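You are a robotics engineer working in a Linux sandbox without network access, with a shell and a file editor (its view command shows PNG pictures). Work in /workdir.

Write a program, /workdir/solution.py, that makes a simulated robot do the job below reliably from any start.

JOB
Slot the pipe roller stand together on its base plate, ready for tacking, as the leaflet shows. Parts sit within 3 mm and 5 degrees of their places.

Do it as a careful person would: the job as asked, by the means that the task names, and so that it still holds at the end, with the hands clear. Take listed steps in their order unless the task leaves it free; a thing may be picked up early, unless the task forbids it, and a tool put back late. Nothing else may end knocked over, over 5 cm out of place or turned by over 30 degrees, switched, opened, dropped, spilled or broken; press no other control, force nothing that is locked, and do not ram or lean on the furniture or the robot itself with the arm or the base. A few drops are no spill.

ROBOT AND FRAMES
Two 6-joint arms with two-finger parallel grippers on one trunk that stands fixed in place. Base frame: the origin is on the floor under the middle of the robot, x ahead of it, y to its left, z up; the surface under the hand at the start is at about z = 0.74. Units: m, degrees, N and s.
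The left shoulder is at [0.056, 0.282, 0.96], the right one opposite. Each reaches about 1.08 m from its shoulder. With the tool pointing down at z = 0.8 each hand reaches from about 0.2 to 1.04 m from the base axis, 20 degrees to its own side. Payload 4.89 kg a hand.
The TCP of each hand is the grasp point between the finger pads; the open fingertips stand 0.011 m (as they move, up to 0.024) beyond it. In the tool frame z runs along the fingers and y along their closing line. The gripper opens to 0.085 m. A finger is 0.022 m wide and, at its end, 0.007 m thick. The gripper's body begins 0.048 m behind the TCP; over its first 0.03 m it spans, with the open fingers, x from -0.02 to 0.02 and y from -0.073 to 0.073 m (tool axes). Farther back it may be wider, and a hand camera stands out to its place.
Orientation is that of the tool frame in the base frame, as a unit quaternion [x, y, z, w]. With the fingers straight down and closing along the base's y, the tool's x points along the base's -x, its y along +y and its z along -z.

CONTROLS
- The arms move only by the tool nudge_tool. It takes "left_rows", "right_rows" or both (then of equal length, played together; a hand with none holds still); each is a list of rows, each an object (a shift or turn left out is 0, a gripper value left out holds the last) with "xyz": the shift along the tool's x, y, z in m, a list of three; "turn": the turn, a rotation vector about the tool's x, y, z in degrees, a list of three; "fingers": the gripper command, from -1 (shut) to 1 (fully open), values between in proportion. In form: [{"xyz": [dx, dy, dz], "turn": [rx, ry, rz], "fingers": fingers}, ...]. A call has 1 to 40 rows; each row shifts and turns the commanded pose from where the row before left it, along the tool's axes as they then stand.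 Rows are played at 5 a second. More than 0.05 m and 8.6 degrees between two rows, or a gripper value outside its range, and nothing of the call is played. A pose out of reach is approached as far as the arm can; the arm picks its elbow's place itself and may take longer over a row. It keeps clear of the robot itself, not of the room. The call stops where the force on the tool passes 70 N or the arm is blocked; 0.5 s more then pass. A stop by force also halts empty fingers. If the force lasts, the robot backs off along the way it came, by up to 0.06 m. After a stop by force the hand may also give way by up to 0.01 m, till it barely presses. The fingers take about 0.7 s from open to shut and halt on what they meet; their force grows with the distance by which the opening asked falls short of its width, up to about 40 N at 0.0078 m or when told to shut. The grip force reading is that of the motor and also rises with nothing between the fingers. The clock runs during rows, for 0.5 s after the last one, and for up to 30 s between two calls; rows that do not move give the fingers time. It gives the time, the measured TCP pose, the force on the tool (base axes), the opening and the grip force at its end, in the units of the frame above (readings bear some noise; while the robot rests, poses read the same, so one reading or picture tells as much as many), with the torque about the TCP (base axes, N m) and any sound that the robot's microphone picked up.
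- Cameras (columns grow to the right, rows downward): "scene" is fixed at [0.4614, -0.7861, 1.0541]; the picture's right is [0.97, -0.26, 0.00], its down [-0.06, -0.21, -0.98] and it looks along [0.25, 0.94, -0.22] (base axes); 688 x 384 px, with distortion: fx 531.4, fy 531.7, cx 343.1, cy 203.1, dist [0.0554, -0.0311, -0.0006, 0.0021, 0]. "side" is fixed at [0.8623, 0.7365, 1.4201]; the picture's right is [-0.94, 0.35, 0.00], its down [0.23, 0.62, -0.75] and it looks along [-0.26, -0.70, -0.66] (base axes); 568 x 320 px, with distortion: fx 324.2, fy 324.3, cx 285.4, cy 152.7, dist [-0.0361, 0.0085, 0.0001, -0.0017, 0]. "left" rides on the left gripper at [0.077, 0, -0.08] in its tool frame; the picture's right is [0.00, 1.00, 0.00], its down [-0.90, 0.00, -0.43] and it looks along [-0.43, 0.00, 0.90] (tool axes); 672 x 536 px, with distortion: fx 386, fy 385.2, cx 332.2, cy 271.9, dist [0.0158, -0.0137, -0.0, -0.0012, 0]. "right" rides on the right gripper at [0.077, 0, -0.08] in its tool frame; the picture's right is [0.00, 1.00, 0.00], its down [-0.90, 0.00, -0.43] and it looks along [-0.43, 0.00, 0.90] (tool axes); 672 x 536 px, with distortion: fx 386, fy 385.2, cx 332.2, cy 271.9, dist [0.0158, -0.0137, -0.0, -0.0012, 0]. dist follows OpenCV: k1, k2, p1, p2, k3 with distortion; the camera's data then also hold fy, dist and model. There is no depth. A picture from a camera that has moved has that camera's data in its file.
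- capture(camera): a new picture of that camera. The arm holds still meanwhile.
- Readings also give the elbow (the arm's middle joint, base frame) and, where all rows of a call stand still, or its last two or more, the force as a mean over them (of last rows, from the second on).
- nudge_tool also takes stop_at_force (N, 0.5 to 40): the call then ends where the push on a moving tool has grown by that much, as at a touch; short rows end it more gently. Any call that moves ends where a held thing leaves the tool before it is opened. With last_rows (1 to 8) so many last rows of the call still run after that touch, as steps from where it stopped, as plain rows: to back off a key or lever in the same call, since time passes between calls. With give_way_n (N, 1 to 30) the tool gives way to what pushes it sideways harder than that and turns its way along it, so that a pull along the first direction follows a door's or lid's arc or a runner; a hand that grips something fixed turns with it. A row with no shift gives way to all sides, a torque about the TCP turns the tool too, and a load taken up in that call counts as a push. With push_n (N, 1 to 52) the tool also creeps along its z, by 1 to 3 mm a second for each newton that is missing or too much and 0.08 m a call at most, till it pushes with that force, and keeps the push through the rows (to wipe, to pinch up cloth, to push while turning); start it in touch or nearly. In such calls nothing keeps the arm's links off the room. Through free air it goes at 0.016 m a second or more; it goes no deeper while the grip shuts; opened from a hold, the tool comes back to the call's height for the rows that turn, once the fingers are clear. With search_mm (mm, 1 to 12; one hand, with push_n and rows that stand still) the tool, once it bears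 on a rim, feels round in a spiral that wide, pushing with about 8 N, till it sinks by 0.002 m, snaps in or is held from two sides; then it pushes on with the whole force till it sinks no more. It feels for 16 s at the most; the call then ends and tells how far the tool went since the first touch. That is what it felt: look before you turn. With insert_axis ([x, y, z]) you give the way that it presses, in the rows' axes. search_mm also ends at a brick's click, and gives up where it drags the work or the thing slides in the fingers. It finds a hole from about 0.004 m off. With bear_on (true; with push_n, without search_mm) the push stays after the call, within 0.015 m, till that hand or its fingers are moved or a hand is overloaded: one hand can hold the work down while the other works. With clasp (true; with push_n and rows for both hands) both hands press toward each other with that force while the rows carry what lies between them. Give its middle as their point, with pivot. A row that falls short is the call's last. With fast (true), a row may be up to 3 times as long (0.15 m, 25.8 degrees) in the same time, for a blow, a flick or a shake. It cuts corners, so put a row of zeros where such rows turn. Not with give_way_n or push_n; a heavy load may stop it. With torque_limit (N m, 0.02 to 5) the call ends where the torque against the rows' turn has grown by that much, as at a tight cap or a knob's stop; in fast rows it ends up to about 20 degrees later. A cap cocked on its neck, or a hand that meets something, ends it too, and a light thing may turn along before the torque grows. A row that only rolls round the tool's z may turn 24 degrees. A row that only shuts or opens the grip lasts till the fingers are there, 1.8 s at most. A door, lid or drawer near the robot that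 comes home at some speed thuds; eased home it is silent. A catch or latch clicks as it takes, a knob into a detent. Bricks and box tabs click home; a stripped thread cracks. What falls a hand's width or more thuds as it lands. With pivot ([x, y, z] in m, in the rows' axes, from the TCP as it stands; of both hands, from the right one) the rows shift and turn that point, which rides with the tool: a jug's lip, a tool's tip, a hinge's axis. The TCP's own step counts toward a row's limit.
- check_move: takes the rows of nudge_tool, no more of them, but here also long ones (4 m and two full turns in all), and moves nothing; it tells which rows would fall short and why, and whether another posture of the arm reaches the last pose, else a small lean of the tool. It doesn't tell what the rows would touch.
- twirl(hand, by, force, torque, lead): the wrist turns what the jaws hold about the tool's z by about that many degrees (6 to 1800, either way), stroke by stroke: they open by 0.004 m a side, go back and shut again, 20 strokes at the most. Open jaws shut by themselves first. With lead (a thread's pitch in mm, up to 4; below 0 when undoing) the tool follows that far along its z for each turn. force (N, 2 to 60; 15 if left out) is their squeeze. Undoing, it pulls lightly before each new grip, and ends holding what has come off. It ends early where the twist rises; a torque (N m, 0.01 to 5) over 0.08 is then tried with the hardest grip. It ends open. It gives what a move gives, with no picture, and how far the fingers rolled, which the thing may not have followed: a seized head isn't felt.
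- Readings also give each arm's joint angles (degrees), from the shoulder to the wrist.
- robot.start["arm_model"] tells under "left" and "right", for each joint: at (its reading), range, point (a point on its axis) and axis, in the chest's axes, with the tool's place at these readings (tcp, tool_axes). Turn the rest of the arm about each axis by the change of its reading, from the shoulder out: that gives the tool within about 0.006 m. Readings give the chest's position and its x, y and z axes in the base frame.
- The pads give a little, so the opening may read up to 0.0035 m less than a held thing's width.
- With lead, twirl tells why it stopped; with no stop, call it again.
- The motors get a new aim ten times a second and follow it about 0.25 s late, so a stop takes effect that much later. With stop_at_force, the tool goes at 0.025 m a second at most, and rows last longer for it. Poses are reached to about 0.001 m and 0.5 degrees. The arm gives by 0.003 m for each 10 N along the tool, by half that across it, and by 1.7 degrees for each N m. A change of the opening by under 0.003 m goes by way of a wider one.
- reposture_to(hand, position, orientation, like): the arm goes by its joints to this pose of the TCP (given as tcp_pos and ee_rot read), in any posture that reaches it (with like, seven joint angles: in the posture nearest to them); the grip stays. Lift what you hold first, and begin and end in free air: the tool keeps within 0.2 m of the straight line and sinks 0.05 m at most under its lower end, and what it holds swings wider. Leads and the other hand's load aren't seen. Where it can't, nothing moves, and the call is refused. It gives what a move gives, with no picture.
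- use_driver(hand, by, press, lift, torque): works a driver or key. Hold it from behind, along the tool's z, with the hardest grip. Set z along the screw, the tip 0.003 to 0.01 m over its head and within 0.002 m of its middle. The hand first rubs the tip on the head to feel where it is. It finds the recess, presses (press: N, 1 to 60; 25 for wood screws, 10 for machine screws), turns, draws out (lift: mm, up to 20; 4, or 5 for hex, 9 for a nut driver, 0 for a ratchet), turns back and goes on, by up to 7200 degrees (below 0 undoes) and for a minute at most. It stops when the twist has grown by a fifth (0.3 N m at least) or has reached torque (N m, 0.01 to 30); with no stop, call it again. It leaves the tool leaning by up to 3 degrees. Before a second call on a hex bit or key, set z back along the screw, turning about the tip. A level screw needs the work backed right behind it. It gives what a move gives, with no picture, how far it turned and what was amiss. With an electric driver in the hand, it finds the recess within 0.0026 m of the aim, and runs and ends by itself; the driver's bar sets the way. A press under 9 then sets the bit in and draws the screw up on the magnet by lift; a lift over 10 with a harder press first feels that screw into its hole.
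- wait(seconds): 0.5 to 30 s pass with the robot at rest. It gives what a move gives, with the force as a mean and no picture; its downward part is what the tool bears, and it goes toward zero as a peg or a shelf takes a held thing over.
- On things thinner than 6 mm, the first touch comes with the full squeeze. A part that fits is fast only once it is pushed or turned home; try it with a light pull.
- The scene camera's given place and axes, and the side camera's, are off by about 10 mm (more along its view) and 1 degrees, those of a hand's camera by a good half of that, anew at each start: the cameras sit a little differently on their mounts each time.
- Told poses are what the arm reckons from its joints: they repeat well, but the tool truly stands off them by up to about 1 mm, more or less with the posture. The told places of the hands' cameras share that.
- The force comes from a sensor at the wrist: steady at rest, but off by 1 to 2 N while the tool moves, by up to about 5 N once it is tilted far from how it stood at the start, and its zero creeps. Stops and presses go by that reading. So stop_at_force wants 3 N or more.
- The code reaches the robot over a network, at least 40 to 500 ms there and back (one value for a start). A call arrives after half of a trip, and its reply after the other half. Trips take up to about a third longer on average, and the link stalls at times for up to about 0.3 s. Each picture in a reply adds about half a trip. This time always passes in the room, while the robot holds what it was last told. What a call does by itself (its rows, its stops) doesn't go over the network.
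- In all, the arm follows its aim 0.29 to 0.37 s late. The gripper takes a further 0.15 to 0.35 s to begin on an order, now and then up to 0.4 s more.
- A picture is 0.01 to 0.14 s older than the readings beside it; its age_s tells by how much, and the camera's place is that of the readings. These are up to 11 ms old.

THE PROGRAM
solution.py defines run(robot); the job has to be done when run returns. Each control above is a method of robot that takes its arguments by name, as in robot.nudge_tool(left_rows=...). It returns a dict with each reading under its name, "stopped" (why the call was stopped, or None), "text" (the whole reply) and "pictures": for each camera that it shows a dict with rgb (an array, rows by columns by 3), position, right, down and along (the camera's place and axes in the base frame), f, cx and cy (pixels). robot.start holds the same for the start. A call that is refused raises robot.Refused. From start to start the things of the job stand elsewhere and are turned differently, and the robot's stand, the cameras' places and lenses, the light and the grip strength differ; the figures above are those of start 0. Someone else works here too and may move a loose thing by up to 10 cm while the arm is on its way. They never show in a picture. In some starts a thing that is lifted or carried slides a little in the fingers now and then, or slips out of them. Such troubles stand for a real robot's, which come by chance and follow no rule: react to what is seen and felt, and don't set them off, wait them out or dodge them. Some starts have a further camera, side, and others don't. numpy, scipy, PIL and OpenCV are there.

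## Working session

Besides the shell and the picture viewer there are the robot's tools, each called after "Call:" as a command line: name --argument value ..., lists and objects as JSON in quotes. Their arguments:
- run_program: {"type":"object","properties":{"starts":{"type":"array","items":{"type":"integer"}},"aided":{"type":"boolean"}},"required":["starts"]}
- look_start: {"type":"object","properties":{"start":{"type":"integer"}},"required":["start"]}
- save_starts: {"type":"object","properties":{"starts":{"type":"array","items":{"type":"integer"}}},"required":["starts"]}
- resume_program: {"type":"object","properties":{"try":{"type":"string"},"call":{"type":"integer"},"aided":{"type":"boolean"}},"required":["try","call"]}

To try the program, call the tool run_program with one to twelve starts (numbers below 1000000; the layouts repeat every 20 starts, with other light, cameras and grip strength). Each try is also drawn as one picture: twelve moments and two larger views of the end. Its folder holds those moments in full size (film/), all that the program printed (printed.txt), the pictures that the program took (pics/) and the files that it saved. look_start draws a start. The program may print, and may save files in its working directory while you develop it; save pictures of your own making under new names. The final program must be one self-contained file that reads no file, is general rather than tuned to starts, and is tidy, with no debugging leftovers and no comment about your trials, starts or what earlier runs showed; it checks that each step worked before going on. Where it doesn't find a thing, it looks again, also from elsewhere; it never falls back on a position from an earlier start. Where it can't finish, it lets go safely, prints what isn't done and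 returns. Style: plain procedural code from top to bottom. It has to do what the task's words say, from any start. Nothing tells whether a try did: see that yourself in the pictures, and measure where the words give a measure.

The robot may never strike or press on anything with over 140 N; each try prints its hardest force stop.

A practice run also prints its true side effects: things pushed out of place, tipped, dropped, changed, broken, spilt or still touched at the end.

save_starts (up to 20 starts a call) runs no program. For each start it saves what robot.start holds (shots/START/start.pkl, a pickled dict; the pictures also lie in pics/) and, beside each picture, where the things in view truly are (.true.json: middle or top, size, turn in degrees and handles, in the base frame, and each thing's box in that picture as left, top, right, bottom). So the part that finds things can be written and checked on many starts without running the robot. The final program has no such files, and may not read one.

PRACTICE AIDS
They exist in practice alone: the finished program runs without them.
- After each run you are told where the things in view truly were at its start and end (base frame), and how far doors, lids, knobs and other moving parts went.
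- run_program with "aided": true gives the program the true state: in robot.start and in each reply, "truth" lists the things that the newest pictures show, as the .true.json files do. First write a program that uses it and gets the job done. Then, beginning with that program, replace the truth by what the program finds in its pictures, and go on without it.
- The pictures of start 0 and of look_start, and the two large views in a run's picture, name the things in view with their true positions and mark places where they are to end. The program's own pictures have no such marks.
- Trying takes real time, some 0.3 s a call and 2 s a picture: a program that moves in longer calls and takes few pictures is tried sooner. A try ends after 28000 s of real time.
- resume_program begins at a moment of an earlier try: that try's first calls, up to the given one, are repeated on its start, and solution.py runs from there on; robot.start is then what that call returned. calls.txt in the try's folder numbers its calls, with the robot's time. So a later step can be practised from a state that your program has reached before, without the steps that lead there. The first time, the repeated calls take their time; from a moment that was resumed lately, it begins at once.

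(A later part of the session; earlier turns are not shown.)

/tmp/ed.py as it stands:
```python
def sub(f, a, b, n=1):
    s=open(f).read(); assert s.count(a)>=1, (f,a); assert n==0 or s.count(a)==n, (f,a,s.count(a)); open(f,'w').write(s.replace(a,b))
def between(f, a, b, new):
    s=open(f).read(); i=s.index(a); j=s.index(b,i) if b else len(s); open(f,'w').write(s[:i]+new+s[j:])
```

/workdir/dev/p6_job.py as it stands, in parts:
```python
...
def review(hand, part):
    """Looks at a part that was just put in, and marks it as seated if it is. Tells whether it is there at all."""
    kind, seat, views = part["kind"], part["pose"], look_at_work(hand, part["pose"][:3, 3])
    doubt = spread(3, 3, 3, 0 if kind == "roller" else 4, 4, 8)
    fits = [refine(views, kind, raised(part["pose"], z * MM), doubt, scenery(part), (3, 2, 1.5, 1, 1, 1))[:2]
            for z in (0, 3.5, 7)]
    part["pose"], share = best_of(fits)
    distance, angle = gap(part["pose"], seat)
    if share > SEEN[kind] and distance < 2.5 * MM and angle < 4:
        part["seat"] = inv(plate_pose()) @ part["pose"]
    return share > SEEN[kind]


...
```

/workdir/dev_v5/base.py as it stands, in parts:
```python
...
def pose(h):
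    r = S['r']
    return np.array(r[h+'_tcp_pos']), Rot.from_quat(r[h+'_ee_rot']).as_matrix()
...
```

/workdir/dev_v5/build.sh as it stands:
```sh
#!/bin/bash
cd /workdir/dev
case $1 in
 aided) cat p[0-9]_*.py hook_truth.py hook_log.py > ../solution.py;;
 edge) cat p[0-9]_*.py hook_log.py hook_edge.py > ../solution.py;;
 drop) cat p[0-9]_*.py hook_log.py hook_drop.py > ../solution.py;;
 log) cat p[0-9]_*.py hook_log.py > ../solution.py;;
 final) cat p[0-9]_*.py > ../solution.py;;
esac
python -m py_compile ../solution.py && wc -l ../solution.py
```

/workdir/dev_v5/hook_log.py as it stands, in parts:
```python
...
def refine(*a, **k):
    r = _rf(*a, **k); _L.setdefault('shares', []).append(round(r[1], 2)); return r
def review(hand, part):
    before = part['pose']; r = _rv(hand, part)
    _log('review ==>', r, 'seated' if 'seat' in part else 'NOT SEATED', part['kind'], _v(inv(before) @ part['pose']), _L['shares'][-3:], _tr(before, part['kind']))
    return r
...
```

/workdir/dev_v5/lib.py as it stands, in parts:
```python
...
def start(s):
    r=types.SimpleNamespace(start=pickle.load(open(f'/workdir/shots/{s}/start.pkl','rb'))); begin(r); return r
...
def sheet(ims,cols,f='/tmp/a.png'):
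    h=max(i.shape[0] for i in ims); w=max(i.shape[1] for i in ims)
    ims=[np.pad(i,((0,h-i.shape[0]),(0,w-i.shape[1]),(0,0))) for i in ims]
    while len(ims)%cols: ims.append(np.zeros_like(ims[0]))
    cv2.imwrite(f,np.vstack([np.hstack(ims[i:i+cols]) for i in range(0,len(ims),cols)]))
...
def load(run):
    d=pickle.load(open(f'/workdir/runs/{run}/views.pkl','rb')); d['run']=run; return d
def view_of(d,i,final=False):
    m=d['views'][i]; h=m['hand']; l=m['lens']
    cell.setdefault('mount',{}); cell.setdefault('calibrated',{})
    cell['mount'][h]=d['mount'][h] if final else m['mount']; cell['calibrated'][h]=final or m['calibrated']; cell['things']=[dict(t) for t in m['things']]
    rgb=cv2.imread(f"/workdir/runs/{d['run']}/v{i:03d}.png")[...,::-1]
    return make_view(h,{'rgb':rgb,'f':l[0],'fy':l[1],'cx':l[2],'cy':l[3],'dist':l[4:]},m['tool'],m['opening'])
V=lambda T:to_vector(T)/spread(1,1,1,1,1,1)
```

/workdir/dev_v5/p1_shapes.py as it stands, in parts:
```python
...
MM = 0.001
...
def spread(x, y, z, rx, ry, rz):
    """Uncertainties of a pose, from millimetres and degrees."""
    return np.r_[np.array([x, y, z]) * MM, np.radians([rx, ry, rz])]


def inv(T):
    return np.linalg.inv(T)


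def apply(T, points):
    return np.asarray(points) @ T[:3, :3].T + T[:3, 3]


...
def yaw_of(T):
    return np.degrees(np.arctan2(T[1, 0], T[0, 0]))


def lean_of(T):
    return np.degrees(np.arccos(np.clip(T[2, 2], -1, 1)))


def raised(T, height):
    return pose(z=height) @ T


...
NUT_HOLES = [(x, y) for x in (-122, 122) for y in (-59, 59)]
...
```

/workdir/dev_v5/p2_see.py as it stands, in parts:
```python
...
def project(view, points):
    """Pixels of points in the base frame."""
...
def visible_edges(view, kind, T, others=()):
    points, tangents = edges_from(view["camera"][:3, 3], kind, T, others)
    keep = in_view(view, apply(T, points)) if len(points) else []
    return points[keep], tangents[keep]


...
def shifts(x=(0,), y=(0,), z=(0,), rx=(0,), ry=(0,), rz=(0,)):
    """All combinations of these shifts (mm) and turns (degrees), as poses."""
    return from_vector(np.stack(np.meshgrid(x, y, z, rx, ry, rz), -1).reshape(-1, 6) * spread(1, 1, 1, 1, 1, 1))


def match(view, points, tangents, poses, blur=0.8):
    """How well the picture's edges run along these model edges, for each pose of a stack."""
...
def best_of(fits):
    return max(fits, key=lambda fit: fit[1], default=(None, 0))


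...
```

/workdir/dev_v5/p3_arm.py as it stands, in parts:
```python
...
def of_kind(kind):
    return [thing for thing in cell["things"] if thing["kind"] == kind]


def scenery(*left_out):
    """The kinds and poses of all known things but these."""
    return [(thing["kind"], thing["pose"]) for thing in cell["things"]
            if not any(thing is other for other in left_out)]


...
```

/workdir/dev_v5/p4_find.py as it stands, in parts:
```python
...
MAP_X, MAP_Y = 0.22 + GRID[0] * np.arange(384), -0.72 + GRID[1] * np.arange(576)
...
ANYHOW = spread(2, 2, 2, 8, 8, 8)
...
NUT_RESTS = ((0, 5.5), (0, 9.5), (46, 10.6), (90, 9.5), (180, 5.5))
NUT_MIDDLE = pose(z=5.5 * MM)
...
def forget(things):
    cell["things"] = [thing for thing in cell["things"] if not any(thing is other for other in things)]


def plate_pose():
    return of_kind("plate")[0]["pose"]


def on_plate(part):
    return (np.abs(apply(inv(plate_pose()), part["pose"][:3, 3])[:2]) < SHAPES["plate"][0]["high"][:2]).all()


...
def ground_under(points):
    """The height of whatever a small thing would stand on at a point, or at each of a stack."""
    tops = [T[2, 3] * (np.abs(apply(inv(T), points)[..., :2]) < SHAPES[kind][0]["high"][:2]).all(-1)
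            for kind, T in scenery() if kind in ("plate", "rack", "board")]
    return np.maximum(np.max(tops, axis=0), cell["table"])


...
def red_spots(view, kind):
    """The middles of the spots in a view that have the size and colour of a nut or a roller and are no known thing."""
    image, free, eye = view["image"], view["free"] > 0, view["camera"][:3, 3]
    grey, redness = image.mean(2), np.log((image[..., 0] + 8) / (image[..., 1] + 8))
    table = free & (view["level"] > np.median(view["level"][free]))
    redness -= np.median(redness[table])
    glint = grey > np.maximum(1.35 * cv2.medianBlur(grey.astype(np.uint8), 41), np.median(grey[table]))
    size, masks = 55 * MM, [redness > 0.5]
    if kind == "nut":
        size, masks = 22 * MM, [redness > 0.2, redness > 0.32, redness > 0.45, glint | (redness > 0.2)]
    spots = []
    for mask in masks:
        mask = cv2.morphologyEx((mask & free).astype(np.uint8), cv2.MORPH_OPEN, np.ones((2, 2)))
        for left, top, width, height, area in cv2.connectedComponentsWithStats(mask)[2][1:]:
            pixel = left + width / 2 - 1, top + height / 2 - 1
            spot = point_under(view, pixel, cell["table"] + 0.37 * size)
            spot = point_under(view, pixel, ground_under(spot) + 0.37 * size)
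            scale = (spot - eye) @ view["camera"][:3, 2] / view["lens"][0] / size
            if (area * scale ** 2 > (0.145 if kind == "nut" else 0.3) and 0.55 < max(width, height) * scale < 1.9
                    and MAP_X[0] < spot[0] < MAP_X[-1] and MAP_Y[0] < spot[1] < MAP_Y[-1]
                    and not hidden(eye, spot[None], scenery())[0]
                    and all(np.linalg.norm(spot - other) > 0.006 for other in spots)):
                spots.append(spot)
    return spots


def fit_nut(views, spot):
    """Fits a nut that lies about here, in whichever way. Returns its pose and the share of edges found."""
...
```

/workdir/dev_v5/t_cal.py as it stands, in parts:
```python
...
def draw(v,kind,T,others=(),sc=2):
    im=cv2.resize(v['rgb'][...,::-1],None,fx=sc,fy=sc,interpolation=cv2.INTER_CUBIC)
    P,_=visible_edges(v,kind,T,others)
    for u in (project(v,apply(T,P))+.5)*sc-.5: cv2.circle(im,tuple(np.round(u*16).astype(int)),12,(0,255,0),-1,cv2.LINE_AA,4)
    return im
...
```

```bash
cd /workdir/dev; python - <<'E'
import sys; sys.path.insert(0,'/tmp')
from ed import *
between('p4_find.py','def fit_nut','def look_around','''def fit_nut(views, spot):
    """Fits a nut that lies about here, in whichever way. Returns its pose and the share of edges found."""
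    grounds = {ground_under(T[:3, 3] + spot) for T in shifts(x=(-9, 0, 9), y=(-9, 0, 9))}
    at_hole = np.linalg.norm(apply(inv(plate_pose()), spot)[:2] / MM - NUT_HOLES, axis=1).min() < 10
    span, guesses = np.arange(-7.5, 7.6, 1.5), []
    for ground in (pose(*spot[:2], z) for z in grounds):
        steps = ground @ shifts(x=span, y=span, rz=(-7, 0, 7))
        for lean, height in NUT_RESTS[0 if at_hole else 1:]:
            for yaw in range(0, 360 if lean % 180 else 60, 20):
                rest, scores = pose(z=height * MM, yaw=yaw, roll=lean) @ inv(NUT_MIDDLE), np.zeros(len(steps))
                for view in views:
                    points, tangents = visible_edges(view, "nut", ground @ rest, scenery())
                    if len(points) > 40:
                        scores += match(view, points[::2], tangents[::2], steps @ rest, 1.2)
                guesses.append((scores.max(), steps[scores.argmax()] @ rest))
    guesses.sort(key=lambda guess: -guess[0])
    fits = []
    for _, guess in guesses[:10]:
        T, share, _ = refine(views, "nut", guess, ANYHOW, scenery(), (2.5, 2, 1.5, 1, 1, 1))
        level, spigot = min(product(grounds, (0, 4 * MM)), key=lambda rest: abs(sum(rest) - T[2, 3]))
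        if lean_of(T) < 8 and abs(level + spigot - T[2, 3]) < 2 * MM:
            T, share = pose(*T[:2, 3], level + spigot, yaw_of(T)), share if spigot or at_hole else 0
        fits.append((T, share))
    return best_of(fits)


''')
E
cat > /tmp/tn.py <<'E'
import sys; sys.path.insert(0,'/workdir/dev')
from lib import *
import re
start(0)
for f in sorted(glob.glob('/workdir/runs/01[3457]_*/log.txt'))[int(sys.argv[1])::2]:
    run=f.split('/')[-2]; d=None
    for l in open(f):
        m=re.search(r'fit_nut v(\d+) \[(.*?)\] yaw (\S+) lean (\S+) share (\S+) truth (.*?) \[[0-9.]+s',l)
        if not m: continue
        c=np.array(m.group(2).split(),float); i=int(m.group(1))
        if float(m.group(4))==0 and abs(c[2]-749.5)<.2 and i<30 and float(m.group(5))>.7: continue
        d=d or load(run); views=[view_of(d,i),view_of(d,i+1)]
        T,s=fit_nut(views,c*MM); c2=(T@NUT_MIDDLE)[:3,3]/MM
        diff=abs(lean_of(T)-float(m.group(4)))>6 or abs(c2-c).max()>1.5 or abs(s-float(m.group(5)))>.06
        print('DIFF' if diff else 'same',run,i,c,m.group(4),m.group(5),'->',c2,round(lean_of(T)),round(s,2),m.group(6),flush=True)
E
(OMP_NUM_THREADS=1 python /tmp/tn.py 0 > /tmp/f0 & OMP_NUM_THREADS=1 python /tmp/tn.py 1 > /tmp/f1; wait); cat /tmp/f0 /tmp/f1 | cut -c1-4 | sort | uniq -c;  grep -h DIFF /tmp/f0 /tmp/f1 | cut -c1-200
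```

```text
     24 DIFF
    110 same
DIFF 013_start204 30 [1130.08 -576.12  749.69] 48 0.65 -> [1126.19 -570.75  750.68] 43 0.62 []
DIFF 013_start204 32 [1128.56 -562.84  749.3 ] 49 0.70 -> [1123.02 -560.02  750.68] 47 0.78 []
DIFF 014_start108 64 [851.5  368.73 749.85] 91 0.21 -> [850.77 361.14 750.09] 89 0.26 []
DIFF 014_start108 72 [787.76 -88.42 762.23] 47 0.95 -> [780.26 -95.92 761.38] 0 0.0 []
DIFF 014_start108 88 [1136.57 -425.24  749.5 ] 0 0.63 -> [1129.28 -432.3   750.83] 47 0.67 []
DIFF 014_start108 112 [1131.23 -426.35  745.5 ] 0 0.58 -> [1123.73 -434.03  750.65] 46 0.39 []
DIFF 014_start108 128 [1096.17 -231.12  745.5 ] 0 0.00 -> [1087.72 -238.6   750.  ] 45 0.54 []
DIFF 014_start139 53 [839.86 272.33 761.46] 48 0.39 -> [845.95 279.31 758.78] 89 0.48 []
DIFF 014_start139 57 [950.51 267.43 750.46] 46 0.03 -> [951.97 275.2  750.7 ] 46 0.04 []
DIFF 014_start139 59 [933.82 359.73 749.43] 93 0.09 -> [925.6  357.98 749.5 ] 0 0.15 []
DIFF 014_start302 49 [1151.1  -257.93  750.87] 46 0.69 -> [1151.18 -265.11  751.15] 43 0.69 []
DIFF 014_start302 66 [1147.47 -252.91  749.72] 92 0.60 -> [1151.81 -259.29  750.59] 46 0.69 []
DIFF 015_start300 49 [867.87 289.49 751.37] 45 0.15 -> [870.98 291.45 748.97] 92 0.27 []
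DIFF 015_start300 51 [1137.1  -528.01  751.  ] 42 0.41 -> [1135.37 -520.05  751.39] 41 0.48 []
DIFF 015_start300 53 [772.67 253.8  749.79] 51 0.31 -> [764.67 252.37 750.47] 42 0.32 []
DIFF 015_start300 55 [825.09 294.27 749.6 ] 89 0.16 -> [819.23 301.16 759.8 ] 87 0.38 []
DIFF 015_start300 57 [740.63 278.5  760.45] 43 0.37 -> [748.13 282.98 760.68] 79 0.6 []
DIFF 017_start406 238 [481.1  322.83 745.5 ] 0 0.77 -> [481.04 322.85 744.58] 179 0.77 []
DIFF 014_start114 30 [1096.65 -361.    750.32] 45 0.65 -> [1097.99 -363.26  751.  ] 44 0.66 []
DIFF 014_start114 60 [1096.89 -361.68  750.45] 46 0.64 -> [1099.59 -370.36  750.32] 46 0.7 []
DIFF 014_start114 62 [1104.77  563.46  745.5 ] 0 0.00 -> [1096.99  554.67  749.5 ] 47 0.29 []
DIFF 014_start114 64 [834.89 305.46 748.74] 97 0.10 -> [833.98 313.62 749.36] 94 0.11 []
DIFF 014_start114 66 [1126.29 -581.09  749.51] 91 0.44 -> [1129.03 -572.25  750.64] 45 0.45 []
DIFF 015_start319 49 [939.34 452.01 749.95] 86 0.08 -> [931.46 444.   749.42] 90 0.09 []
```

```bash
cd /workdir/dev; cat > /tmp/tn2.py <<'E'
import sys; sys.path.insert(0,'/workdir/dev')
from lib import *
start(0); d=load('014_start108'); views=[view_of(d,72),view_of(d,73)]
print([(k,(T[:3,3]*1000).round()) for k,T in scenery() if k=='nut'])
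forget([n for n in of_kind('nut') if np.linalg.norm(n['pose'][:2,3]-[.788,-.088])<.02])
T,s=fit_nut(views,np.array([.78776,-.08842,.762])); print((T@NUT_MIDDLE)[:3,3]/MM,lean_of(T),s)
# flipped hypothesis in reviews
import re
for run in ['017_start%d'%s for s in range(400,412)]:
    d=load(run); L=open(f'/workdir/runs/{run}/log.txt').read().split('\n'); out=[]
    for i,l in enumerate(L):
        if 'review ==> True seated nut' in l:
            vs=[int(re.search(r'locate v(\d+) plate',x).group(1)) for x in L[i-2:i]]
            views=[]
            for j in vs:
                v=view_of(d,j); f=d['views'][j]['fits'][-1]; v['camera']=plate_pose()@inv(f[2])@v['camera']; views.append(v)
            part=[n for n in of_kind('nut') if 'seat' not in n and on_plate(n) and abs(n['pose'][2,3]-plate_pose()[2,3])<.0005][0]
            doubt=spread(3,3,3,4,4,8); W=(3,2,1.5,1,1,1)
            a=refine(views,'nut',part['pose'],doubt,scenery(part),W); b=refine(views,'nut',part['pose']@pose(z=.011,roll=180),doubt,scenery(part),W)
            out.append('%.2f/%.2f'%(a[1],b[1]))
    print(run,*out)
E
python /tmp/tn2.py
```

```text
[('nut', array([788., 238., 748.])), ('nut', array([545., 234., 748.])), ('nut', array([547., 116., 748.]))]
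[780.26 -95.92 761.38] 8.537736462515939e-07 0.0
017_start400 0.89/0.72 0.92/0.76 0.91/0.74 0.92/0.76
017_start401 0.88/0.72 0.90/0.74 0.92/0.76 0.91/0.74
017_start402 0.91/0.76 0.90/0.75 0.90/0.73 0.92/0.74
017_start403 0.88/0.75 0.90/0.72 0.91/0.74 0.92/0.75
017_start404 0.87/0.72 0.91/0.73 0.87/0.70 0.91/0.74
017_start405 0.87/0.70 0.89/0.72 0.89/0.72 0.85/0.69
017_start406 0.92/0.76 0.88/0.73 0.88/0.73 0.89/0.74 0.81/0.80
017_start407 0.90/0.74 0.88/0.74 0.88/0.72 0.87/0.71
017_start408 0.88/0.72 0.90/0.72 0.91/0.75 0.91/0.75
017_start409 0.91/0.74 0.89/0.75 0.92/0.75 0.91/0.75
017_start410 0.94/0.76 0.93/0.74 0.91/0.74 0.88/0.71
017_start411 0.93/0.76 0.93/0.74 0.91/0.75 0.92/0.74
```

```bash
cd /workdir/dev; cat > /tmp/tn3.py <<'E'
import sys; sys.path.insert(0,'/workdir/dev')
from lib import *
start(0); d=load('014_start108'); views=[view_of(d,72),view_of(d,73)]
print([(k,V(T).round()) for k,T in scenery() if k in('board','leaflet','rack','plate')])
T=pose(.78776,-.08842,.756)
for v in views: print(len(visible_edges(v,'nut',T)[0]),[(k,len(visible_edges(v,'nut',T,[(k,U)])[0])) for k,U in scenery() if k in('board','leaflet')])
E
python /tmp/tn3.py; grep -n "find_leaflet\|fit_nut v72" /workdir/runs/014_start108/log.txt | cut -c1-200; grep -h find_leaflet /workdir/runs/017*/log.txt | awk 'NR%2==0' | cut -c1-120
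```

```text
[('plate', array([668., 177., 748.,   0.,   0.,   1.])), ('leaflet', array([856., 158., 740.,  -0.,  -0., -92.])), ('board', array([ 709., -154.,  752.,   -0.,    0.,  -90.])), ('rack', array([711., 450., 750.,  -0.,   0., -90.]))]
166 [('leaflet', 166), ('board', 157)]
164 [('leaflet', 164), ('board', 155)]
8:  28.8 find_leaflet [853.93 156.32 740.27   0.03  -0.01 -92.02] 0.54 [5.0s]
25: 110.4 find_leaflet [856.23 157.65 740.07  -0.02  -0.04 -91.8 ] 0.93 [4.3s]
249: 611.4 fit_nut v72 [787.76 -88.42 762.23] yaw -20 lean 47 share 0.95 truth [] [0.7s]
 110.4 find_leaflet [889.53  90.36 739.9    0.03   0.05 -87.97] 0.95 [4.2s]
 118.5 find_leaflet [1010.92  104.04  740.39    0.06   -0.03  -94.39] 0.97 [4.2s]
 100.9 find_leaflet [991.1   36.55 740.2    0.    -0.06 -95.09] 0.98 [4.7s]
 106.9 find_leaflet [953.33   1.31 740.39   0.07  -0.   -81.02] 0.98 [4.8s]
 100.2 find_leaflet [ 876.77   78.56  740.21    0.08    0.08 -101.46] 0.92 [4.3s]
 110.5 find_leaflet [900.37 -30.05 740.08   0.01   0.01 -87.76] 0.95 [4.7s]
 117.0 find_leaflet [ 821.23  159.94  739.43   -0.05    0.04 -102.49] 0.90 [4.2s]
 109.7 find_leaflet [899.19  -3.46 739.98  -0.04   0.   -85.96] 0.78 [4.3s]
 108.7 find_leaflet [856.37 157.45 739.9    0.04   0.05 -91.53] 0.97 [4.6s]
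 101.3 find_leaflet [931.34 -33.31 740.08  -0.02  -0.04 -93.57] 0.90 [4.3s]
 107.8 find_leaflet [935.94 129.58 740.36   0.09  -0.   -89.51] 0.95 [4.2s]
 106.5 find_leaflet [950.71  78.29 739.79  -0.11  -0.06 -91.59] 0.79 [4.2s]
```

```bash
cd /workdir/dev; cat >> /tmp/tn3.py <<'E'
print([(k,V(T).round()) for k,T in scenery() if k in('roller','handle')])
for v in views: print([(k,len(visible_edges(v,'nut',T,[(k,U)])[0])) for k,U in scenery() if k in('roller','handle')])
ims=[]
for v in views:
    im=draw(v,[t for t in scenery() if t[0] in('roller','handle')],sc=1); u=project(v,T[:3,3]).astype(int); cv2.circle(im,tuple(u),30,(0,0,255),1); ims.append(im)
sheet(ims,2)
E
python /tmp/tn3.py
```

```text
[('plate', array([668., 177., 748.,   0.,   0.,   1.])), ('leaflet', array([856., 158., 740.,  -0.,  -0., -92.])), ('board', array([ 709., -154.,  752.,   -0.,    0.,  -90.])), ('rack', array([711., 450., 750.,  -0.,   0., -90.]))]
166 [('leaflet', 166), ('board', 157)]
164 [('leaflet', 164), ('board', 155)]
[('roller', array([ 770., -208.,  777.,   -0.,    0.,   -0.])), ('roller', array([770., -98., 777.,  -0.,  -0.,  -0.])), ('handle', array([ 653., -130.,  752.,   -0.,    0.,    0.])), ('handle', array([654., -74., 752.,   0.,  -0.,  -0.]))]
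[('roller', 166), ('roller', 0), ('handle', 166), ('handle', 166)]
[('roller', 164), ('roller', 0), ('handle', 164), ('handle', 164)]
```

View /tmp/a.png

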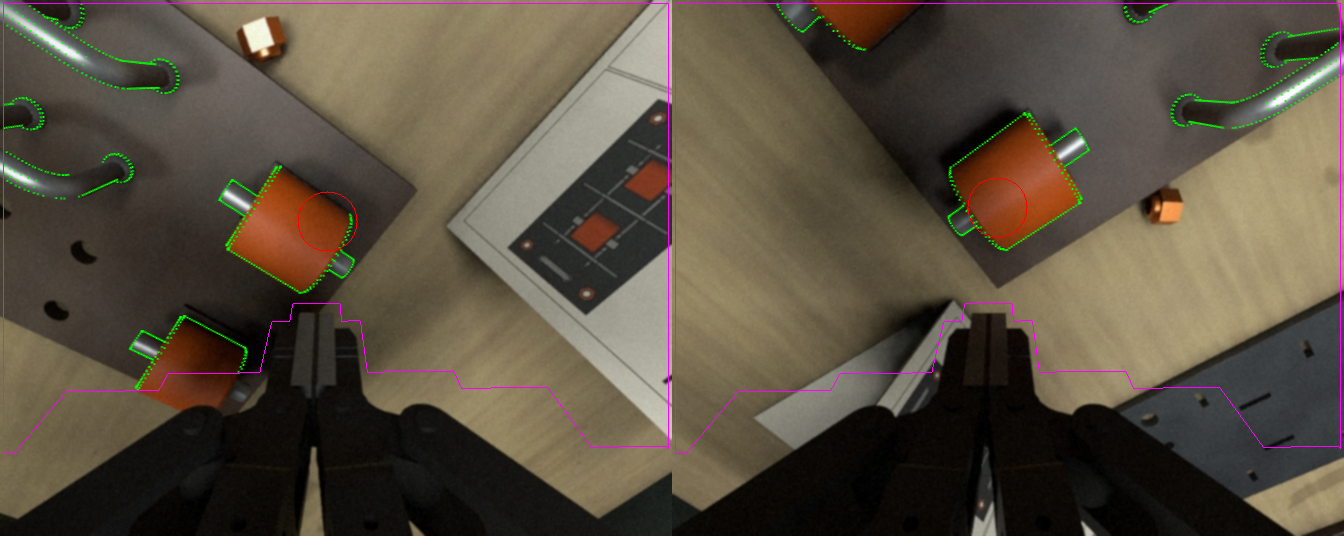

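```bash
cd /workdir/dev; python - <<'E'
import sys; sys.path.insert(0,'/tmp')
from ed import *
sub('p6_job.py','''    doubt = spread(3, 3, 3, 0 if kind == "roller" else 4, 4, 8)
    fits = [refine(views, kind, raised(part["pose"], z * MM), doubt, scenery(part), (3, 2, 1.5, 1, 1, 1))[:2]
            for z in (0, 3.5, 7)]
    part["pose"], share = best_of(fits)
''','''    doubt, fits = spread(3, 3, 3, 0 if kind == "roller" else 4, 4, 8), []
    guesses = [(raised(seat, z * MM), 0) for z in (0, 3.5, 7)]
    if kind == "nut":  # upside down, it shows nearly the same outline
        guesses.append((seat @ pose(z=11 * MM, roll=180), 0.05))
    for guess, favour in guesses:
        T, share, _ = refine(views, kind, guess, doubt, scenery(part), (3, 2, 1.5, 1, 1, 1))
        fits.append((T, share + favour))
    part["pose"], share = best_of(fits)
''')
sub('p4_find.py','''MAP_X[0] < spot[0] < MAP_X[-1] and''','''MAP_X[0] < spot[0] < 1.06 and''')
sub('hook_log.py',"_L['shares'][-3:]","_L['shares'][-4:]")
E
./build.sh log; awk 'length>120 {print FILENAME": "FNR}' p[0-9]_*.py
```

```text
1639 ../solution.py
```

Call:
run_program --starts '[412,413,414,415,416,417,418,419,421,426,441,446]'

```text
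start 412: the program ran to its end; ended at 1251 s after 481 calls; force stops 0; side effects: none; picture: runs/018_start412/film.png
truly, at the start (base frame, m): slotted base plate middle [0.579, 0.19, 0.744], turned 101.0 degrees; cross web middle [0.576, 0.45, 0.775], turned -90.0 degrees; cross web middle [0.618, 0.45, 0.775], turned -90.0 degrees; cross web middle [0.66, 0.45, 0.775], turned -90.0 degrees; notched side cheek middle [0.702, 0.45, 0.787], turned -90.0 degrees; notched side cheek middle [0.744, 0.45, 0.787], turned -90.0 degrees; orange roller middle [0.72, -0.099, 0.777], turned -90.0 degrees; loop handle middle [0.605, -0.075, 0.779], turned -90.0 degrees; orange roller middle [0.72, -0.209, 0.777], turned -90.0 degrees; loop handle middle [0.605, -0.13, 0.779], turned -90.0 degrees; coppered weld nut middle [0.665, -0.294, 0.747], turned -65.0 degrees; coppered weld nut middle [0.589, -0.3, 0.747], turned 69.0 degrees; coppered weld nut middle [0.742, 0.008, 0.747], turned 151.0 degrees; coppered weld nut middle [0.696, -0.008, 0.747], turned 111.0 degrees
truly, at the end (base frame, m): slotted base plate middle [0.579, 0.19, 0.744], turned 101.0 degrees; cross web middle [0.594, 0.112, 0.766], turned 10.0 degrees; cross web middle [0.579, 0.19, 0.766], turned 10.0 degrees; cross web middle [0.564, 0.269, 0.766], turned -169.0 degrees; notched side cheek middle [0.607, 0.195, 0.778], turned -79.0 degrees; notched side cheek middle [0.551, 0.185, 0.778], turned -79.0 degrees; orange roller middle [0.57, 0.238, 0.803], turned -80.0 degrees; loop handle middle [0.601, 0.07, 0.775], turned -80.0 degrees; orange roller middle [0.587, 0.143, 0.803], turned -79.0 degrees; loop handle middle [0.556, 0.31, 0.775], turned -79.0 degrees; coppered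 weld nut middle [0.659, 0.081, 0.751], turned -140.0 degrees; coppered weld nut middle [0.498, 0.299, 0.751], turned 101.0 degrees; coppered weld nut middle [0.543, 0.059, 0.751], turned 161.0 degrees; coppered weld nut middle [0.615, 0.321, 0.751], turned -139.0 degrees
t=1251 real=1356 views=121

start 413: the program ran to its end; ended at 1169 s after 435 calls; force stops 0; side effects: none; picture: runs/018_start413/film.png
truly, at the start (base frame, m): slotted base plate middle [0.746, 0.036, 0.744], turned -102.0 degrees; cross web middle [0.676, 0.35, 0.775], turned -90.0 degrees; cross web middle [0.718, 0.35, 0.775], turned -90.0 degrees; cross web middle [0.76, 0.35, 0.775], turned -90.0 degrees; notched side cheek middle [0.802, 0.35, 0.787], turned -90.0 degrees; notched side cheek middle [0.844, 0.35, 0.787], turned -90.0 degrees; orange roller middle [0.82, -0.199, 0.777], turned -90.0 degrees; loop handle middle [0.705, -0.175, 0.779], turned -90.0 degrees; orange roller middle [0.82, -0.309, 0.777], turned -90.0 degrees; loop handle middle [0.705, -0.23, 0.779], turned -90.0 degrees; coppered weld nut middle [0.761, -0.013, 0.755], turned 92.0 degrees; coppered weld nut middle [0.772, -0.081, 0.755], turned 109.0 degrees; coppered weld nut middle [0.579, 0.005, 0.747], turned 45.0 degrees; coppered weld nut middle [0.569, -0.064, 0.747], turned 125.0 degrees
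truly, at the end (base frame, m): slotted base plate middle [0.746, 0.036, 0.744], turned -102.0 degrees; cross web middle [0.763, 0.114, 0.766], turned -12.0 degrees; cross web middle [0.73, -0.042, 0.766], turned -12.0 degrees; cross web middle [0.746, 0.036, 0.766], turned -12.0 degrees; notched side cheek middle [0.719, 0.042, 0.778], turned 78.0 degrees; notched side cheek middle [0.774, 0.03, 0.778], turned 78.0 degrees; orange roller middle [0.757, 0.083, 0.803], turned -102.0 degrees; loop handle middle [0.772, 0.156, 0.775], turned -101.0 degrees; orange roller middle [0.737, -0.011, 0.803], turned -102.0 degrees; loop handle middle [0.721, -0.084, 0.775], turned -102.0 degrees; coppered weld nut middle [0.713, 0.168, 0.751], turned 78.0 degrees; coppered weld nut middle [0.779, -0.096, 0.751], turned 79.0 degrees; coppered weld nut middle [0.829, 0.143, 0.751], turned 18.0 degrees; coppered weld nut middle [0.663, -0.071, 0.751], turned 138.0 degrees
t=1169 real=1285 views=110

start 414: the program ran to its end; ended at 1294 s after 454 calls; force stops 0; side effects: none; picture: runs/018_start414/film.png
truly, at the start (base frame, m): slotted base plate middle [0.751, 0.007, 0.744], turned -92.0 degrees; cross web middle [0.626, 0.3, 0.775], turned -90.0 degrees; cross web middle [0.668, 0.3, 0.775], turned -90.0 degrees; cross web middle [0.71, 0.3, 0.775], turned -90.0 degrees; notched side cheek middle [0.752, 0.3, 0.787], turned -90.0 degrees; notched side cheek middle [0.794, 0.3, 0.787], turned -90.0 degrees; orange roller middle [0.77, -0.249, 0.777], turned -90.0 degrees; loop handle middle [0.655, -0.225, 0.779], turned -90.0 degrees; orange roller middle [0.77, -0.359, 0.777], turned -90.0 degrees; loop handle middle [0.655, -0.28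, 0.779], turned -90.0 degrees; coppered weld nut middle [0.657, 0.013, 0.749], turned 174.0 degrees; coppered weld nut middle [0.548, -0.359, 0.747], turned 22.0 degrees; coppered weld nut middle [0.851, -0.192, 0.747], turned 1.0 degrees; coppered weld nut middle [0.811, -0.134, 0.755], turned 144.0 degrees
truly, at the end (base frame, m): slotted base plate middle [0.751, 0.006, 0.744], turned -92.0 degrees; cross web middle [0.751, 0.006, 0.766], turned -2.0 degrees; cross web middle [0.748, -0.074, 0.766], turned -2.0 degrees; cross web middle [0.754, 0.086, 0.766], turned -2.0 degrees; notched side cheek middle [0.779, 0.005, 0.778], turned 88.0 degrees; notched side cheek middle [0.723, 0.007, 0.778], turned 88.0 degrees; orange roller middle [0.749, -0.041, 0.803], turned -92.0 degrees; loop handle middle [0.756, 0.127, 0.775], turned -92.0 degrees; orange roller middle [0.753, 0.054, 0.803], turned -92.0 degrees; loop handle middle [0.747, -0.116, 0.775], turned -93.0 degrees; coppered weld nut middle [0.815, 0.125, 0.751], turned -152.0 degrees; coppered weld nut middle [0.687, -0.113, 0.751], turned 28.0 degrees; coppered weld nut middle [0.697, 0.13, 0.751], turned 28.0 degrees; coppered weld nut middle [0.805, -0.119, 0.751], turned 148.0 degrees
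t=1294 real=1364 views=112

start 415: the program ran to its end; ended at 998 s after 402 calls; force stops 0; side effects: none; picture: runs/018_start415/film.png
truly, at the start (base frame, m): slotted base plate middle [0.721, 0.159, 0.744], turned -10.0 degrees; cross web middle [0.676, 0.45, 0.775], turned -90.0 degrees; cross web middle [0.718, 0.45, 0.775], turned -90.0 degrees; cross web middle [0.76, 0.45, 0.775], turned -90.0 degrees; notched side cheek middle [0.802, 0.45, 0.787], turned -90.0 degrees; notched side cheek middle [0.844, 0.45, 0.787], turned -90.0 degrees; orange roller middle [0.82, -0.099, 0.777], turned -90.0 degrees; loop handle middle [0.705, -0.075, 0.779], turned -90.0 degrees; orange roller middle [0.82, -0.209, 0.777], turned -90.0 degrees; loop handle middle [0.705, -0.13, 0.779], turned -90.0 degrees; coppered weld nut middle [0.586, -0.072, 0.747], turned 137.0 degrees; coppered weld nut middle [0.74, 0.19, 0.755], turned 82.0 degrees; coppered weld nut middle [0.558, -0.23, 0.747], turned 96.0 degrees; coppered weld nut middle [0.605, -0.154, 0.747], turned -14.0 degrees
truly, at the end (base frame, m): slotted base plate middle [0.721, 0.159, 0.744], turned -10.0 degrees; cross web middle [0.642, 0.172, 0.766], turned -100.0 degrees; cross web middle [0.72, 0.158, 0.766], turned -100.0 degrees; cross web middle [0.799, 0.145, 0.766], turned -100.0 degrees; notched side cheek middle [0.725, 0.186, 0.778], turned 170.0 degrees; notched side cheek middle [0.716, 0.131, 0.778], turned 170.0 degrees; orange roller middle [0.673, 0.166, 0.803], turned -10.0 degrees; loop handle middle [0.841, 0.138, 0.775], turned -10.0 degrees; orange roller middle [0.767, 0.149, 0.803], turned -10.0 degrees; loop handle middle [0.6, 0.179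, 0.775], turned -9.0 degrees; coppered weld nut middle [0.851, 0.197, 0.751], turned 170.0 degrees; coppered weld nut middle [0.59, 0.121, 0.751], turned 110.0 degrees; coppered weld nut middle [0.61, 0.237, 0.751], turned 111.0 degrees; coppered weld nut middle [0.832, 0.08, 0.751], turned -9.0 degrees
t=998 real=1155 views=101

start 416: the program ran to its end; ended at 1096 s after 432 calls; force stops 0; side effects: none; picture: runs/018_start416/film.png
truly, at the start (base frame, m): slotted base plate middle [0.608, 0.021, 0.744], turned -109.0 degrees; cross web middle [0.576, 0.3, 0.775], turned -90.0 degrees; cross web middle [0.618, 0.3, 0.775], turned -90.0 degrees; cross web middle [0.66, 0.3, 0.775], turned -90.0 degrees; notched side cheek middle [0.702, 0.3, 0.787], turned -90.0 degrees; notched side cheek middle [0.744, 0.3, 0.787], turned -90.0 degrees; orange roller middle [0.72, -0.249, 0.777], turned -90.0 degrees; loop handle middle [0.605, -0.225, 0.779], turned -90.0 degrees; orange roller middle [0.72, -0.359, 0.777], turned -90.0 degrees; loop handle middle [0.605, -0.28, 0.779], turned -90.0 degrees; coppered weld nut middle [0.528, -0.025, 0.755], turned -39.0 degrees; coppered weld nut middle [0.651, -0.486, 0.747], turned -132.0 degrees; coppered weld nut middle [0.52, -0.466, 0.747], turned -84.0 degrees; coppered weld nut middle [0.494, -0.22, 0.747], turned 150.0 degrees
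truly, at the end (base frame, m): slotted base plate middle [0.608, 0.021, 0.744], turned -109.0 degrees; cross web middle [0.581, -0.054, 0.766], turned -19.0 degrees; cross web middle [0.634, 0.097, 0.766], turned -19.0 degrees; cross web middle [0.608, 0.021, 0.766], turned -19.0 degrees; notched side cheek middle [0.581, 0.03, 0.778], turned 71.0 degrees; notched side cheek middle [0.634, 0.012, 0.778], turned 71.0 degrees; orange roller middle [0.592, -0.024, 0.803], turned -109.0 degrees; loop handle middle [0.568, -0.094, 0.775], turned -109.0 degrees; orange roller middle [0.624, 0.066, 0.803], turned -109.0 degrees; loop handle middle [0.647, 0.137, 0.775], turned -109.0 degrees; coppered weld nut middle [0.592, 0.156, 0.751], turned -49.0 degrees; coppered weld nut middle [0.704, 0.117, 0.751], turned -169.0 degrees; coppered weld nut middle [0.623, -0.113, 0.751], turned -109.0 degrees; coppered weld nut middle [0.512, -0.075, 0.751], turned 131.0 degrees
t=1096 real=1261 views=110

start 417: the program ran to its end; ended at 989 s after 402 calls; force stops 0; side effects: none; picture: runs/018_start417/film.png
truly, at the start (base frame, m): slotted base plate middle [0.676, -0.01, 0.744], turned -72.0 degrees; cross web middle [0.626, 0.3, 0.775], turned -90.0 degrees; cross web middle [0.668, 0.3, 0.775], turned -90.0 degrees; cross web middle [0.71, 0.3, 0.775], turned -90.0 degrees; notched side cheek middle [0.752, 0.3, 0.787], turned -90.0 degrees; notched side cheek middle [0.794, 0.3, 0.787], turned -90.0 degrees; orange roller middle [0.77, -0.249, 0.777], turned -90.0 degrees; loop handle middle [0.655, -0.225, 0.779], turned -90.0 degrees; orange roller middle [0.77, -0.359, 0.777], turned -90.0 degrees; loop handle middle [0.655,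 -0.28, 0.779], turned -90.0 degrees; coppered weld nut middle [0.63, -0.084, 0.755], turned -163.0 degrees; coppered weld nut middle [0.741, -0.018, 0.755], turned 4.0 degrees; coppered weld nut middle [0.764, -0.451, 0.747], turned -12.0 degrees; coppered weld nut middle [0.846, -0.143, 0.747], turned 145.0 degrees
truly, at the end (base frame, m): slotted base plate middle [0.675, -0.011, 0.744], turned -72.0 degrees; cross web middle [0.651, 0.065, 0.766], turned -163.0 degrees; cross web middle [0.675, -0.011, 0.766], turned -162.0 degrees; cross web middle [0.699, -0.087, 0.766], turned -162.0 degrees; notched side cheek middle [0.702, -0.003, 0.779], turned -72.0 degrees; notched side cheek middle [0.648, -0.02, 0.779], turned 108.0 degrees; orange roller middle [0.69, -0.056, 0.803], turned -72.0 degrees; loop handle middle [0.712, -0.127, 0.775], turned -72.0 degrees; orange roller middle [0.66, 0.035, 0.803], turned -72.0 degrees; loop handle middle [0.638, 0.105, 0.775], turned -72.0 degrees; coppered weld nut middle [0.582, 0.088, 0.751], turned -132.0 degrees; coppered weld nut middle [0.656, -0.146, 0.751], turned 49.0 degrees; coppered weld nut middle [0.694, 0.123, 0.751], turned -12.0 degrees; coppered weld nut middle [0.768, -0.109, 0.751], turned 168.0 degrees
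t=988 real=1099 views=101

start 418: the program ran to its end; ended at 1042 s after 400 calls; force stops 0; side effects: none; picture: runs/018_start418/film.png
truly, at the start (base frame, m): slotted base plate middle [0.658, 0.027, 0.744], turned -87.0 degrees; cross web middle [0.626, 0.3, 0.775], turned -90.0 degrees; cross web middle [0.668, 0.3, 0.775], turned -90.0 degrees; cross web middle [0.71, 0.3, 0.775], turned -90.0 degrees; notched side cheek middle [0.752, 0.3, 0.787], turned -90.0 degrees; notched side cheek middle [0.794, 0.3, 0.787], turned -90.0 degrees; orange roller middle [0.77, -0.249, 0.777], turned -90.0 degrees; loop handle middle [0.655, -0.225, 0.779], turned -90.0 degrees; orange roller middle [0.77, -0.359, 0.777], turned -90.0 degrees; loop handle middle [0.655, -0.28, 0.779], turned -90.0 degrees; coppered weld nut middle [0.819, -0.121, 0.747], turned 161.0 degrees; coppered weld nut middle [0.821, -0.517, 0.747], turned -78.0 degrees; coppered weld nut middle [0.858, -0.41, 0.747], turned 32.0 degrees; coppered weld nut middle [0.532, -0.187, 0.747], turned 72.0 degrees
truly, at the end (base frame, m): slotted base plate middle [0.658, 0.027, 0.744], turned -87.0 degrees; cross web middle [0.654, 0.107, 0.766], turned -177.0 degrees; cross web middle [0.658, 0.027, 0.766], turned -177.0 degrees; cross web middle [0.662, -0.053, 0.766], turned -177.0 degrees; notched side cheek middle [0.686, 0.029, 0.778], turned 93.0 degrees; notched side cheek middle [0.63, 0.026, 0.778], turned 93.0 degrees; orange roller middle [0.66, -0.02, 0.803], turned -87.0 degrees; loop handle middle [0.664, -0.094, 0.775], turned -87.0 degrees; orange roller middle [0.654, 0.076, 0.803], turned -87.0 degrees; loop handle middle [0.652, 0.149,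 0.775], turned -87.0 degrees; coppered weld nut middle [0.592, 0.146, 0.751], turned 153.0 degrees; coppered weld nut middle [0.606, -0.098, 0.751], turned -87.0 degrees; coppered weld nut middle [0.723, -0.091, 0.751], turned 33.0 degrees; coppered weld nut middle [0.71, 0.153, 0.751], turned 94.0 degrees
t=1042 real=1252 views=101

start 419: the program ran to its end; ended at 995 s after 402 calls; force stops 0; side effects: none; picture: runs/018_start419/film.png
truly, at the start (base frame, m): slotted base plate middle [0.776, 0.18, 0.744], turned -2.0 degrees; cross web middle [0.726, 0.35, 0.775], turned -90.0 degrees; cross web middle [0.768, 0.35, 0.775], turned -90.0 degrees; cross web middle [0.81, 0.35, 0.775], turned -90.0 degrees; notched side cheek middle [0.852, 0.35, 0.787], turned -90.0 degrees; notched side cheek middle [0.894, 0.35, 0.787], turned -90.0 degrees; orange roller middle [0.87, -0.199, 0.777], turned -90.0 degrees; loop handle middle [0.755, -0.175, 0.779], turned -90.0 degrees; orange roller middle [0.87, -0.309, 0.777], turned -90.0 degrees; loop handle middle [0.755, -0.23, 0.779], turned -90.0 degrees; coppered weld nut middle [0.638, -0.313, 0.747], turned 84.0 degrees; coppered weld nut middle [0.754, -0.114, 0.747], turned 69.0 degrees; coppered weld nut middle [0.933, -0.11, 0.747], turned 147.0 degrees; coppered weld nut middle [1.035, -0.195, 0.747], turned 54.0 degrees
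truly, at the end (base frame, m): slotted base plate middle [0.775, 0.181, 0.744], turned -3.0 degrees; cross web middle [0.855, 0.177, 0.766], turned -93.0 degrees; cross web middle [0.775, 0.181, 0.766], turned -93.0 degrees; cross web middle [0.696, 0.185, 0.766], turned -93.0 degrees; notched side cheek middle [0.777, 0.209, 0.778], turned 177.0 degrees; notched side cheek middle [0.774, 0.153, 0.778], turned 177.0 degrees; orange roller middle [0.727, 0.181, 0.803], turned -3.0 degrees; loop handle middle [0.898, 0.174, 0.775], turned 177.0 degrees; orange roller middle [0.823, 0.177, 0.803], turned -3.0 degrees; loop handle middle [0.654, 0.187, 0.775], turned -3.0 degrees; coppered weld nut middle [0.651, 0.128, 0.751], turned 117.0 degrees; coppered weld nut middle [0.9, 0.233, 0.751], turned -123.0 degrees; coppered weld nut middle [0.656, 0.245, 0.751], turned 178.0 degrees; coppered weld nut middle [0.894, 0.115, 0.751], turned 57.0 degrees
t=995 real=1157 views=101

start 421: the program ran to its end; ended at 1002 s after 422 calls; force stops 0; side effects: none; picture: runs/018_start421/film.png
truly, at the start (base frame, m): slotted base plate middle [0.804, 0.062, 0.744], turned 20.0 degrees; cross web middle [0.726, 0.35, 0.775], turned -90.0 degrees; cross web middle [0.768, 0.35, 0.775], turned -90.0 degrees; cross web middle [0.81, 0.35, 0.775], turned -90.0 degrees; notched side cheek middle [0.852, 0.35, 0.787], turned -90.0 degrees; notched side cheek middle [0.894, 0.35, 0.787], turned -90.0 degrees; orange roller middle [0.87, -0.199, 0.777], turned -90.0 degrees; loop handle middle [0.755, -0.175, 0.779], turned -90.0 degrees; orange roller middle [0.87, -0.309, 0.777], turned -90.0 degrees; loop handle middle [0.755, -0.23, 0.779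], turned -90.0 degrees; coppered weld nut middle [0.932, -0.091, 0.747], turned -68.0 degrees; coppered weld nut middle [0.653, -0.373, 0.747], turned -37.0 degrees; coppered weld nut middle [0.825, -0.448, 0.747], turned 171.0 degrees; coppered weld nut middle [0.911, -0.378, 0.747], turned -150.0 degrees
truly, at the end (base frame, m): slotted base plate middle [0.805, 0.063, 0.744], turned 20.0 degrees; cross web middle [0.88, 0.09, 0.766], turned -70.0 degrees; cross web middle [0.805, 0.063, 0.766], turned 110.0 degrees; cross web middle [0.73, 0.036, 0.766], turned 110.0 degrees; notched side cheek middle [0.814, 0.036, 0.778], turned 20.0 degrees; notched side cheek middle [0.795, 0.089, 0.778], turned 20.0 degrees; orange roller middle [0.76, 0.046, 0.803], turned -160.0 degrees; loop handle middle [0.92, 0.104, 0.775], turned -160.0 degrees; orange roller middle [0.85, 0.08, 0.803], turned -160.0 degrees; loop handle middle [0.69, 0.022, 0.775], turned -160.0 degrees; coppered weld nut middle [0.94, 0.049, 0.751], turned -40.0 degrees; coppered weld nut middle [0.67, 0.077, 0.751], turned -40.0 degrees; coppered weld nut middle [0.71, -0.034, 0.751], turned 140.0 degrees; coppered weld nut middle [0.9, 0.16, 0.751], turned -40.0 degrees
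t=1002 real=1132 views=104

start 426: the program ran to its end; ended at 1667 s after 482 calls; force stops 0; side effects: none; picture: runs/018_start426/film.png
truly, at the start (base frame, m): slotted base plate middle [0.611, 0.175, 0.744], turned -87.0 degrees; cross web middle [0.526, 0.45, 0.775], turned -90.0 degrees; cross web middle [0.568, 0.45, 0.775], turned -90.0 degrees; cross web middle [0.61, 0.45, 0.775], turned -90.0 degrees; notched side cheek middle [0.652, 0.45, 0.787], turned -90.0 degrees; notched side cheek middle [0.694, 0.45, 0.787], turned -90.0 degrees; orange roller middle [0.67, -0.099, 0.777], turned -90.0 degrees; loop handle middle [0.555, -0.075, 0.779], turned -90.0 degrees; orange roller middle [0.67, -0.209, 0.777], turned -90.0 degrees; loop handle middle [0.555, -0.13, 0.779], turned -90.0 degrees; coppered weld nut middle [0.419, 0.131, 0.747], turned -106.0 degrees; coppered weld nut middle [0.549, -0.359, 0.747], turned -138.0 degrees; coppered weld nut middle [0.46, -0.234, 0.747], turned 10.0 degrees; coppered weld nut middle [0.715, -0.005, 0.747], turned -6.0 degrees; roller stand leaflet middle [0.916, 0.139, 0.873], turned -103.0 degrees
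truly, at the end (base frame, m): slotted base plate middle [0.611, 0.175, 0.744], turned -87.0 degrees; cross web middle [0.526, 0.45, 0.775], turned -90.0 degrees; cross web middle [0.568, 0.45, 0.775], turned -90.0 degrees; cross web middle [0.61, 0.45, 0.775], turned -90.0 degrees; notched side cheek middle [0.639, 0.177, 0.778], turned -87.0 degrees; notched side cheek middle [0.583, 0.173, 0.778], turned -87.0 degrees; orange roller middle [0.67, -0.099, 0.777], turned -90.0 degrees; loop handle middle [0.555, -0.075, 0.779], turned -90.0 degrees; orange roller middle [0.67, -0.209, 0.777], turned -90.0 degrees; loop handle middle [0.555, -0.13, 0.779], turned -90.0 degrees; coppered weld nut middle [0.559, 0.05, 0.751], turned -87.0 degrees; coppered weld nut middle [0.676, 0.056, 0.751], turned -147.0 degrees; coppered weld nut middle [0.663, 0.3, 0.751], turned -27.0 degrees; coppered weld nut middle [0.545, 0.293, 0.751], turned -27.0 degrees
Not done: 1 of the cheeks not seated
Not done: 3 of the webs not seated
Not done: 2 of the rollers not seated
Not done: 2 of the handles not seated
t=1667 real=3311 views=171

start 441: the program ran to its end; ended at 1651 s after 683 calls; force stops 0; side effects: none; picture: runs/018_start441/film.png
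truly, at the start (base frame, m): slotted base plate middle [0.804, 0.062, 0.744], turned 20.0 degrees; cross web middle [0.726, 0.35, 0.775], turned -90.0 degrees; cross web middle [0.768, 0.35, 0.775], turned -90.0 degrees; cross web middle [0.81, 0.35, 0.775], turned -90.0 degrees; notched side cheek middle [0.852, 0.35, 0.787], turned -90.0 degrees; notched side cheek middle [0.894, 0.35, 0.787], turned -90.0 degrees; orange roller middle [0.87, -0.199, 0.777], turned -90.0 degrees; loop handle middle [0.755, -0.175, 0.779], turned -90.0 degrees; orange roller middle [0.87, -0.309, 0.777], turned -90.0 degrees; loop handle middle [0.755, -0.23, 0.779], turned -90.0 degrees; coppered weld nut middle [0.932, -0.091, 0.747], turned -68.0 degrees; coppered weld nut middle [0.653, -0.373, 0.747], turned -37.0 degrees; coppered weld nut middle [0.825, -0.449, 0.747], turned 171.0 degrees; coppered weld nut middle [0.911, -0.378, 0.747], turned -150.0 degrees
truly, at the end (base frame, m): slotted base plate middle [0.804, 0.063, 0.744], turned 19.0 degrees; cross web middle [0.804, 0.063, 0.766], turned 110.0 degrees; cross web middle [0.728, 0.036, 0.766], turned 109.0 degrees; cross web middle [0.832, 0.31, 0.768], turned -110.0 degrees; notched side cheek middle [0.794, 0.089, 0.778], turned -161.0 degrees; notched side cheek middle [0.813, 0.036, 0.778], turned -161.0 degrees; orange roller middle [0.87, -0.199, 0.777], turned -90.0 degrees; loop handle middle [0.755, -0.175, 0.779], turned -90.0 degrees; orange roller middle [0.87, -0.309, 0.777], turned -90.0 degrees; loop handle middle [0.755, -0.23, 0.779], turned -90.0 degrees; coppered weld nut middle [0.938, 0.047, 0.751], turned -40.0 degrees; coppered weld nut middle [0.669, 0.078, 0.751], turned -41.0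 degrees; coppered weld nut middle [0.709, -0.034, 0.751], turned 140.0 degrees; coppered weld nut middle [0.899, 0.159, 0.751], turned -41.0 degrees
Not done: 1 of the webs not seated
Not done: 2 of the rollers not seated
Not done: 2 of the handles not seated
t=1651 real=1803 views=202

start 446: the program ran to its end; ended at 1220 s after 465 calls; force stops 0; side effects: none; picture: runs/018_start446/film.png
truly, at the start (base frame, m): slotted base plate middle [0.611, 0.175, 0.744], turned -87.0 degrees; cross web middle [0.526, 0.45, 0.775], turned -90.0 degrees; cross web middle [0.568, 0.45, 0.775], turned -90.0 degrees; cross web middle [0.61, 0.45, 0.775], turned -90.0 degrees; notched side cheek middle [0.652, 0.45, 0.787], turned -90.0 degrees; notched side cheek middle [0.694, 0.45, 0.787], turned -90.0 degrees; orange roller middle [0.67, -0.099, 0.777], turned -90.0 degrees; loop handle middle [0.555, -0.075, 0.779], turned -90.0 degrees; orange roller middle [0.67, -0.209, 0.777], turned -90.0 degrees; loop handle middle [0.555, -0.13, 0.779], turned -90.0 degrees; coppered weld nut middle [0.419, 0.131, 0.747], turned -106.0 degrees; coppered weld nut middle [0.549, -0.359, 0.747], turned -138.0 degrees; coppered weld nut middle [0.46, -0.234, 0.747], turned 10.0 degrees; coppered weld nut middle [0.715, -0.005, 0.747], turned -6.0 degrees; roller stand leaflet middle [0.916, 0.139, 0.873], turned -103.0 degrees; ear defenders middle [0.96, 0.63, 0.781], turned -100.0 degrees
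truly, at the end (base frame, m): slotted base plate middle [0.61, 0.175, 0.744], turned -87.0 degrees; cross web middle [0.615, 0.095, 0.766], turned 3.0 degrees; cross web middle [0.61, 0.175, 0.766], turned 3.0 degrees; cross web middle [0.606, 0.255, 0.766], turned 3.0 degrees; notched side cheek middle [0.638, 0.176, 0.778], turned -87.0 degrees; notched side cheek middle [0.582, 0.173, 0.778], turned -87.0 degrees; orange roller middle [0.606, 0.223, 0.803], turned -87.0 degrees; loop handle middle [0.617, 0.053, 0.775], turned -87.0 degrees; orange roller middle [0.612, 0.127, 0.803], turned -87.0 degrees; loop handle middle [0.603, 0.297, 0.775], turned -87.0 degrees; coppered weld nut middle [0.558, 0.05, 0.751], turned -87.0 degrees; coppered weld nut middle [0.663, 0.3, 0.751], turned -87.0 degrees; coppered weld nut middle [0.545, 0.294, 0.751], turned 33.0 degrees; coppered weld nut middle [0.676, 0.056, 0.751], turned -87.0 degrees
t=1220 real=1296 views=119
```

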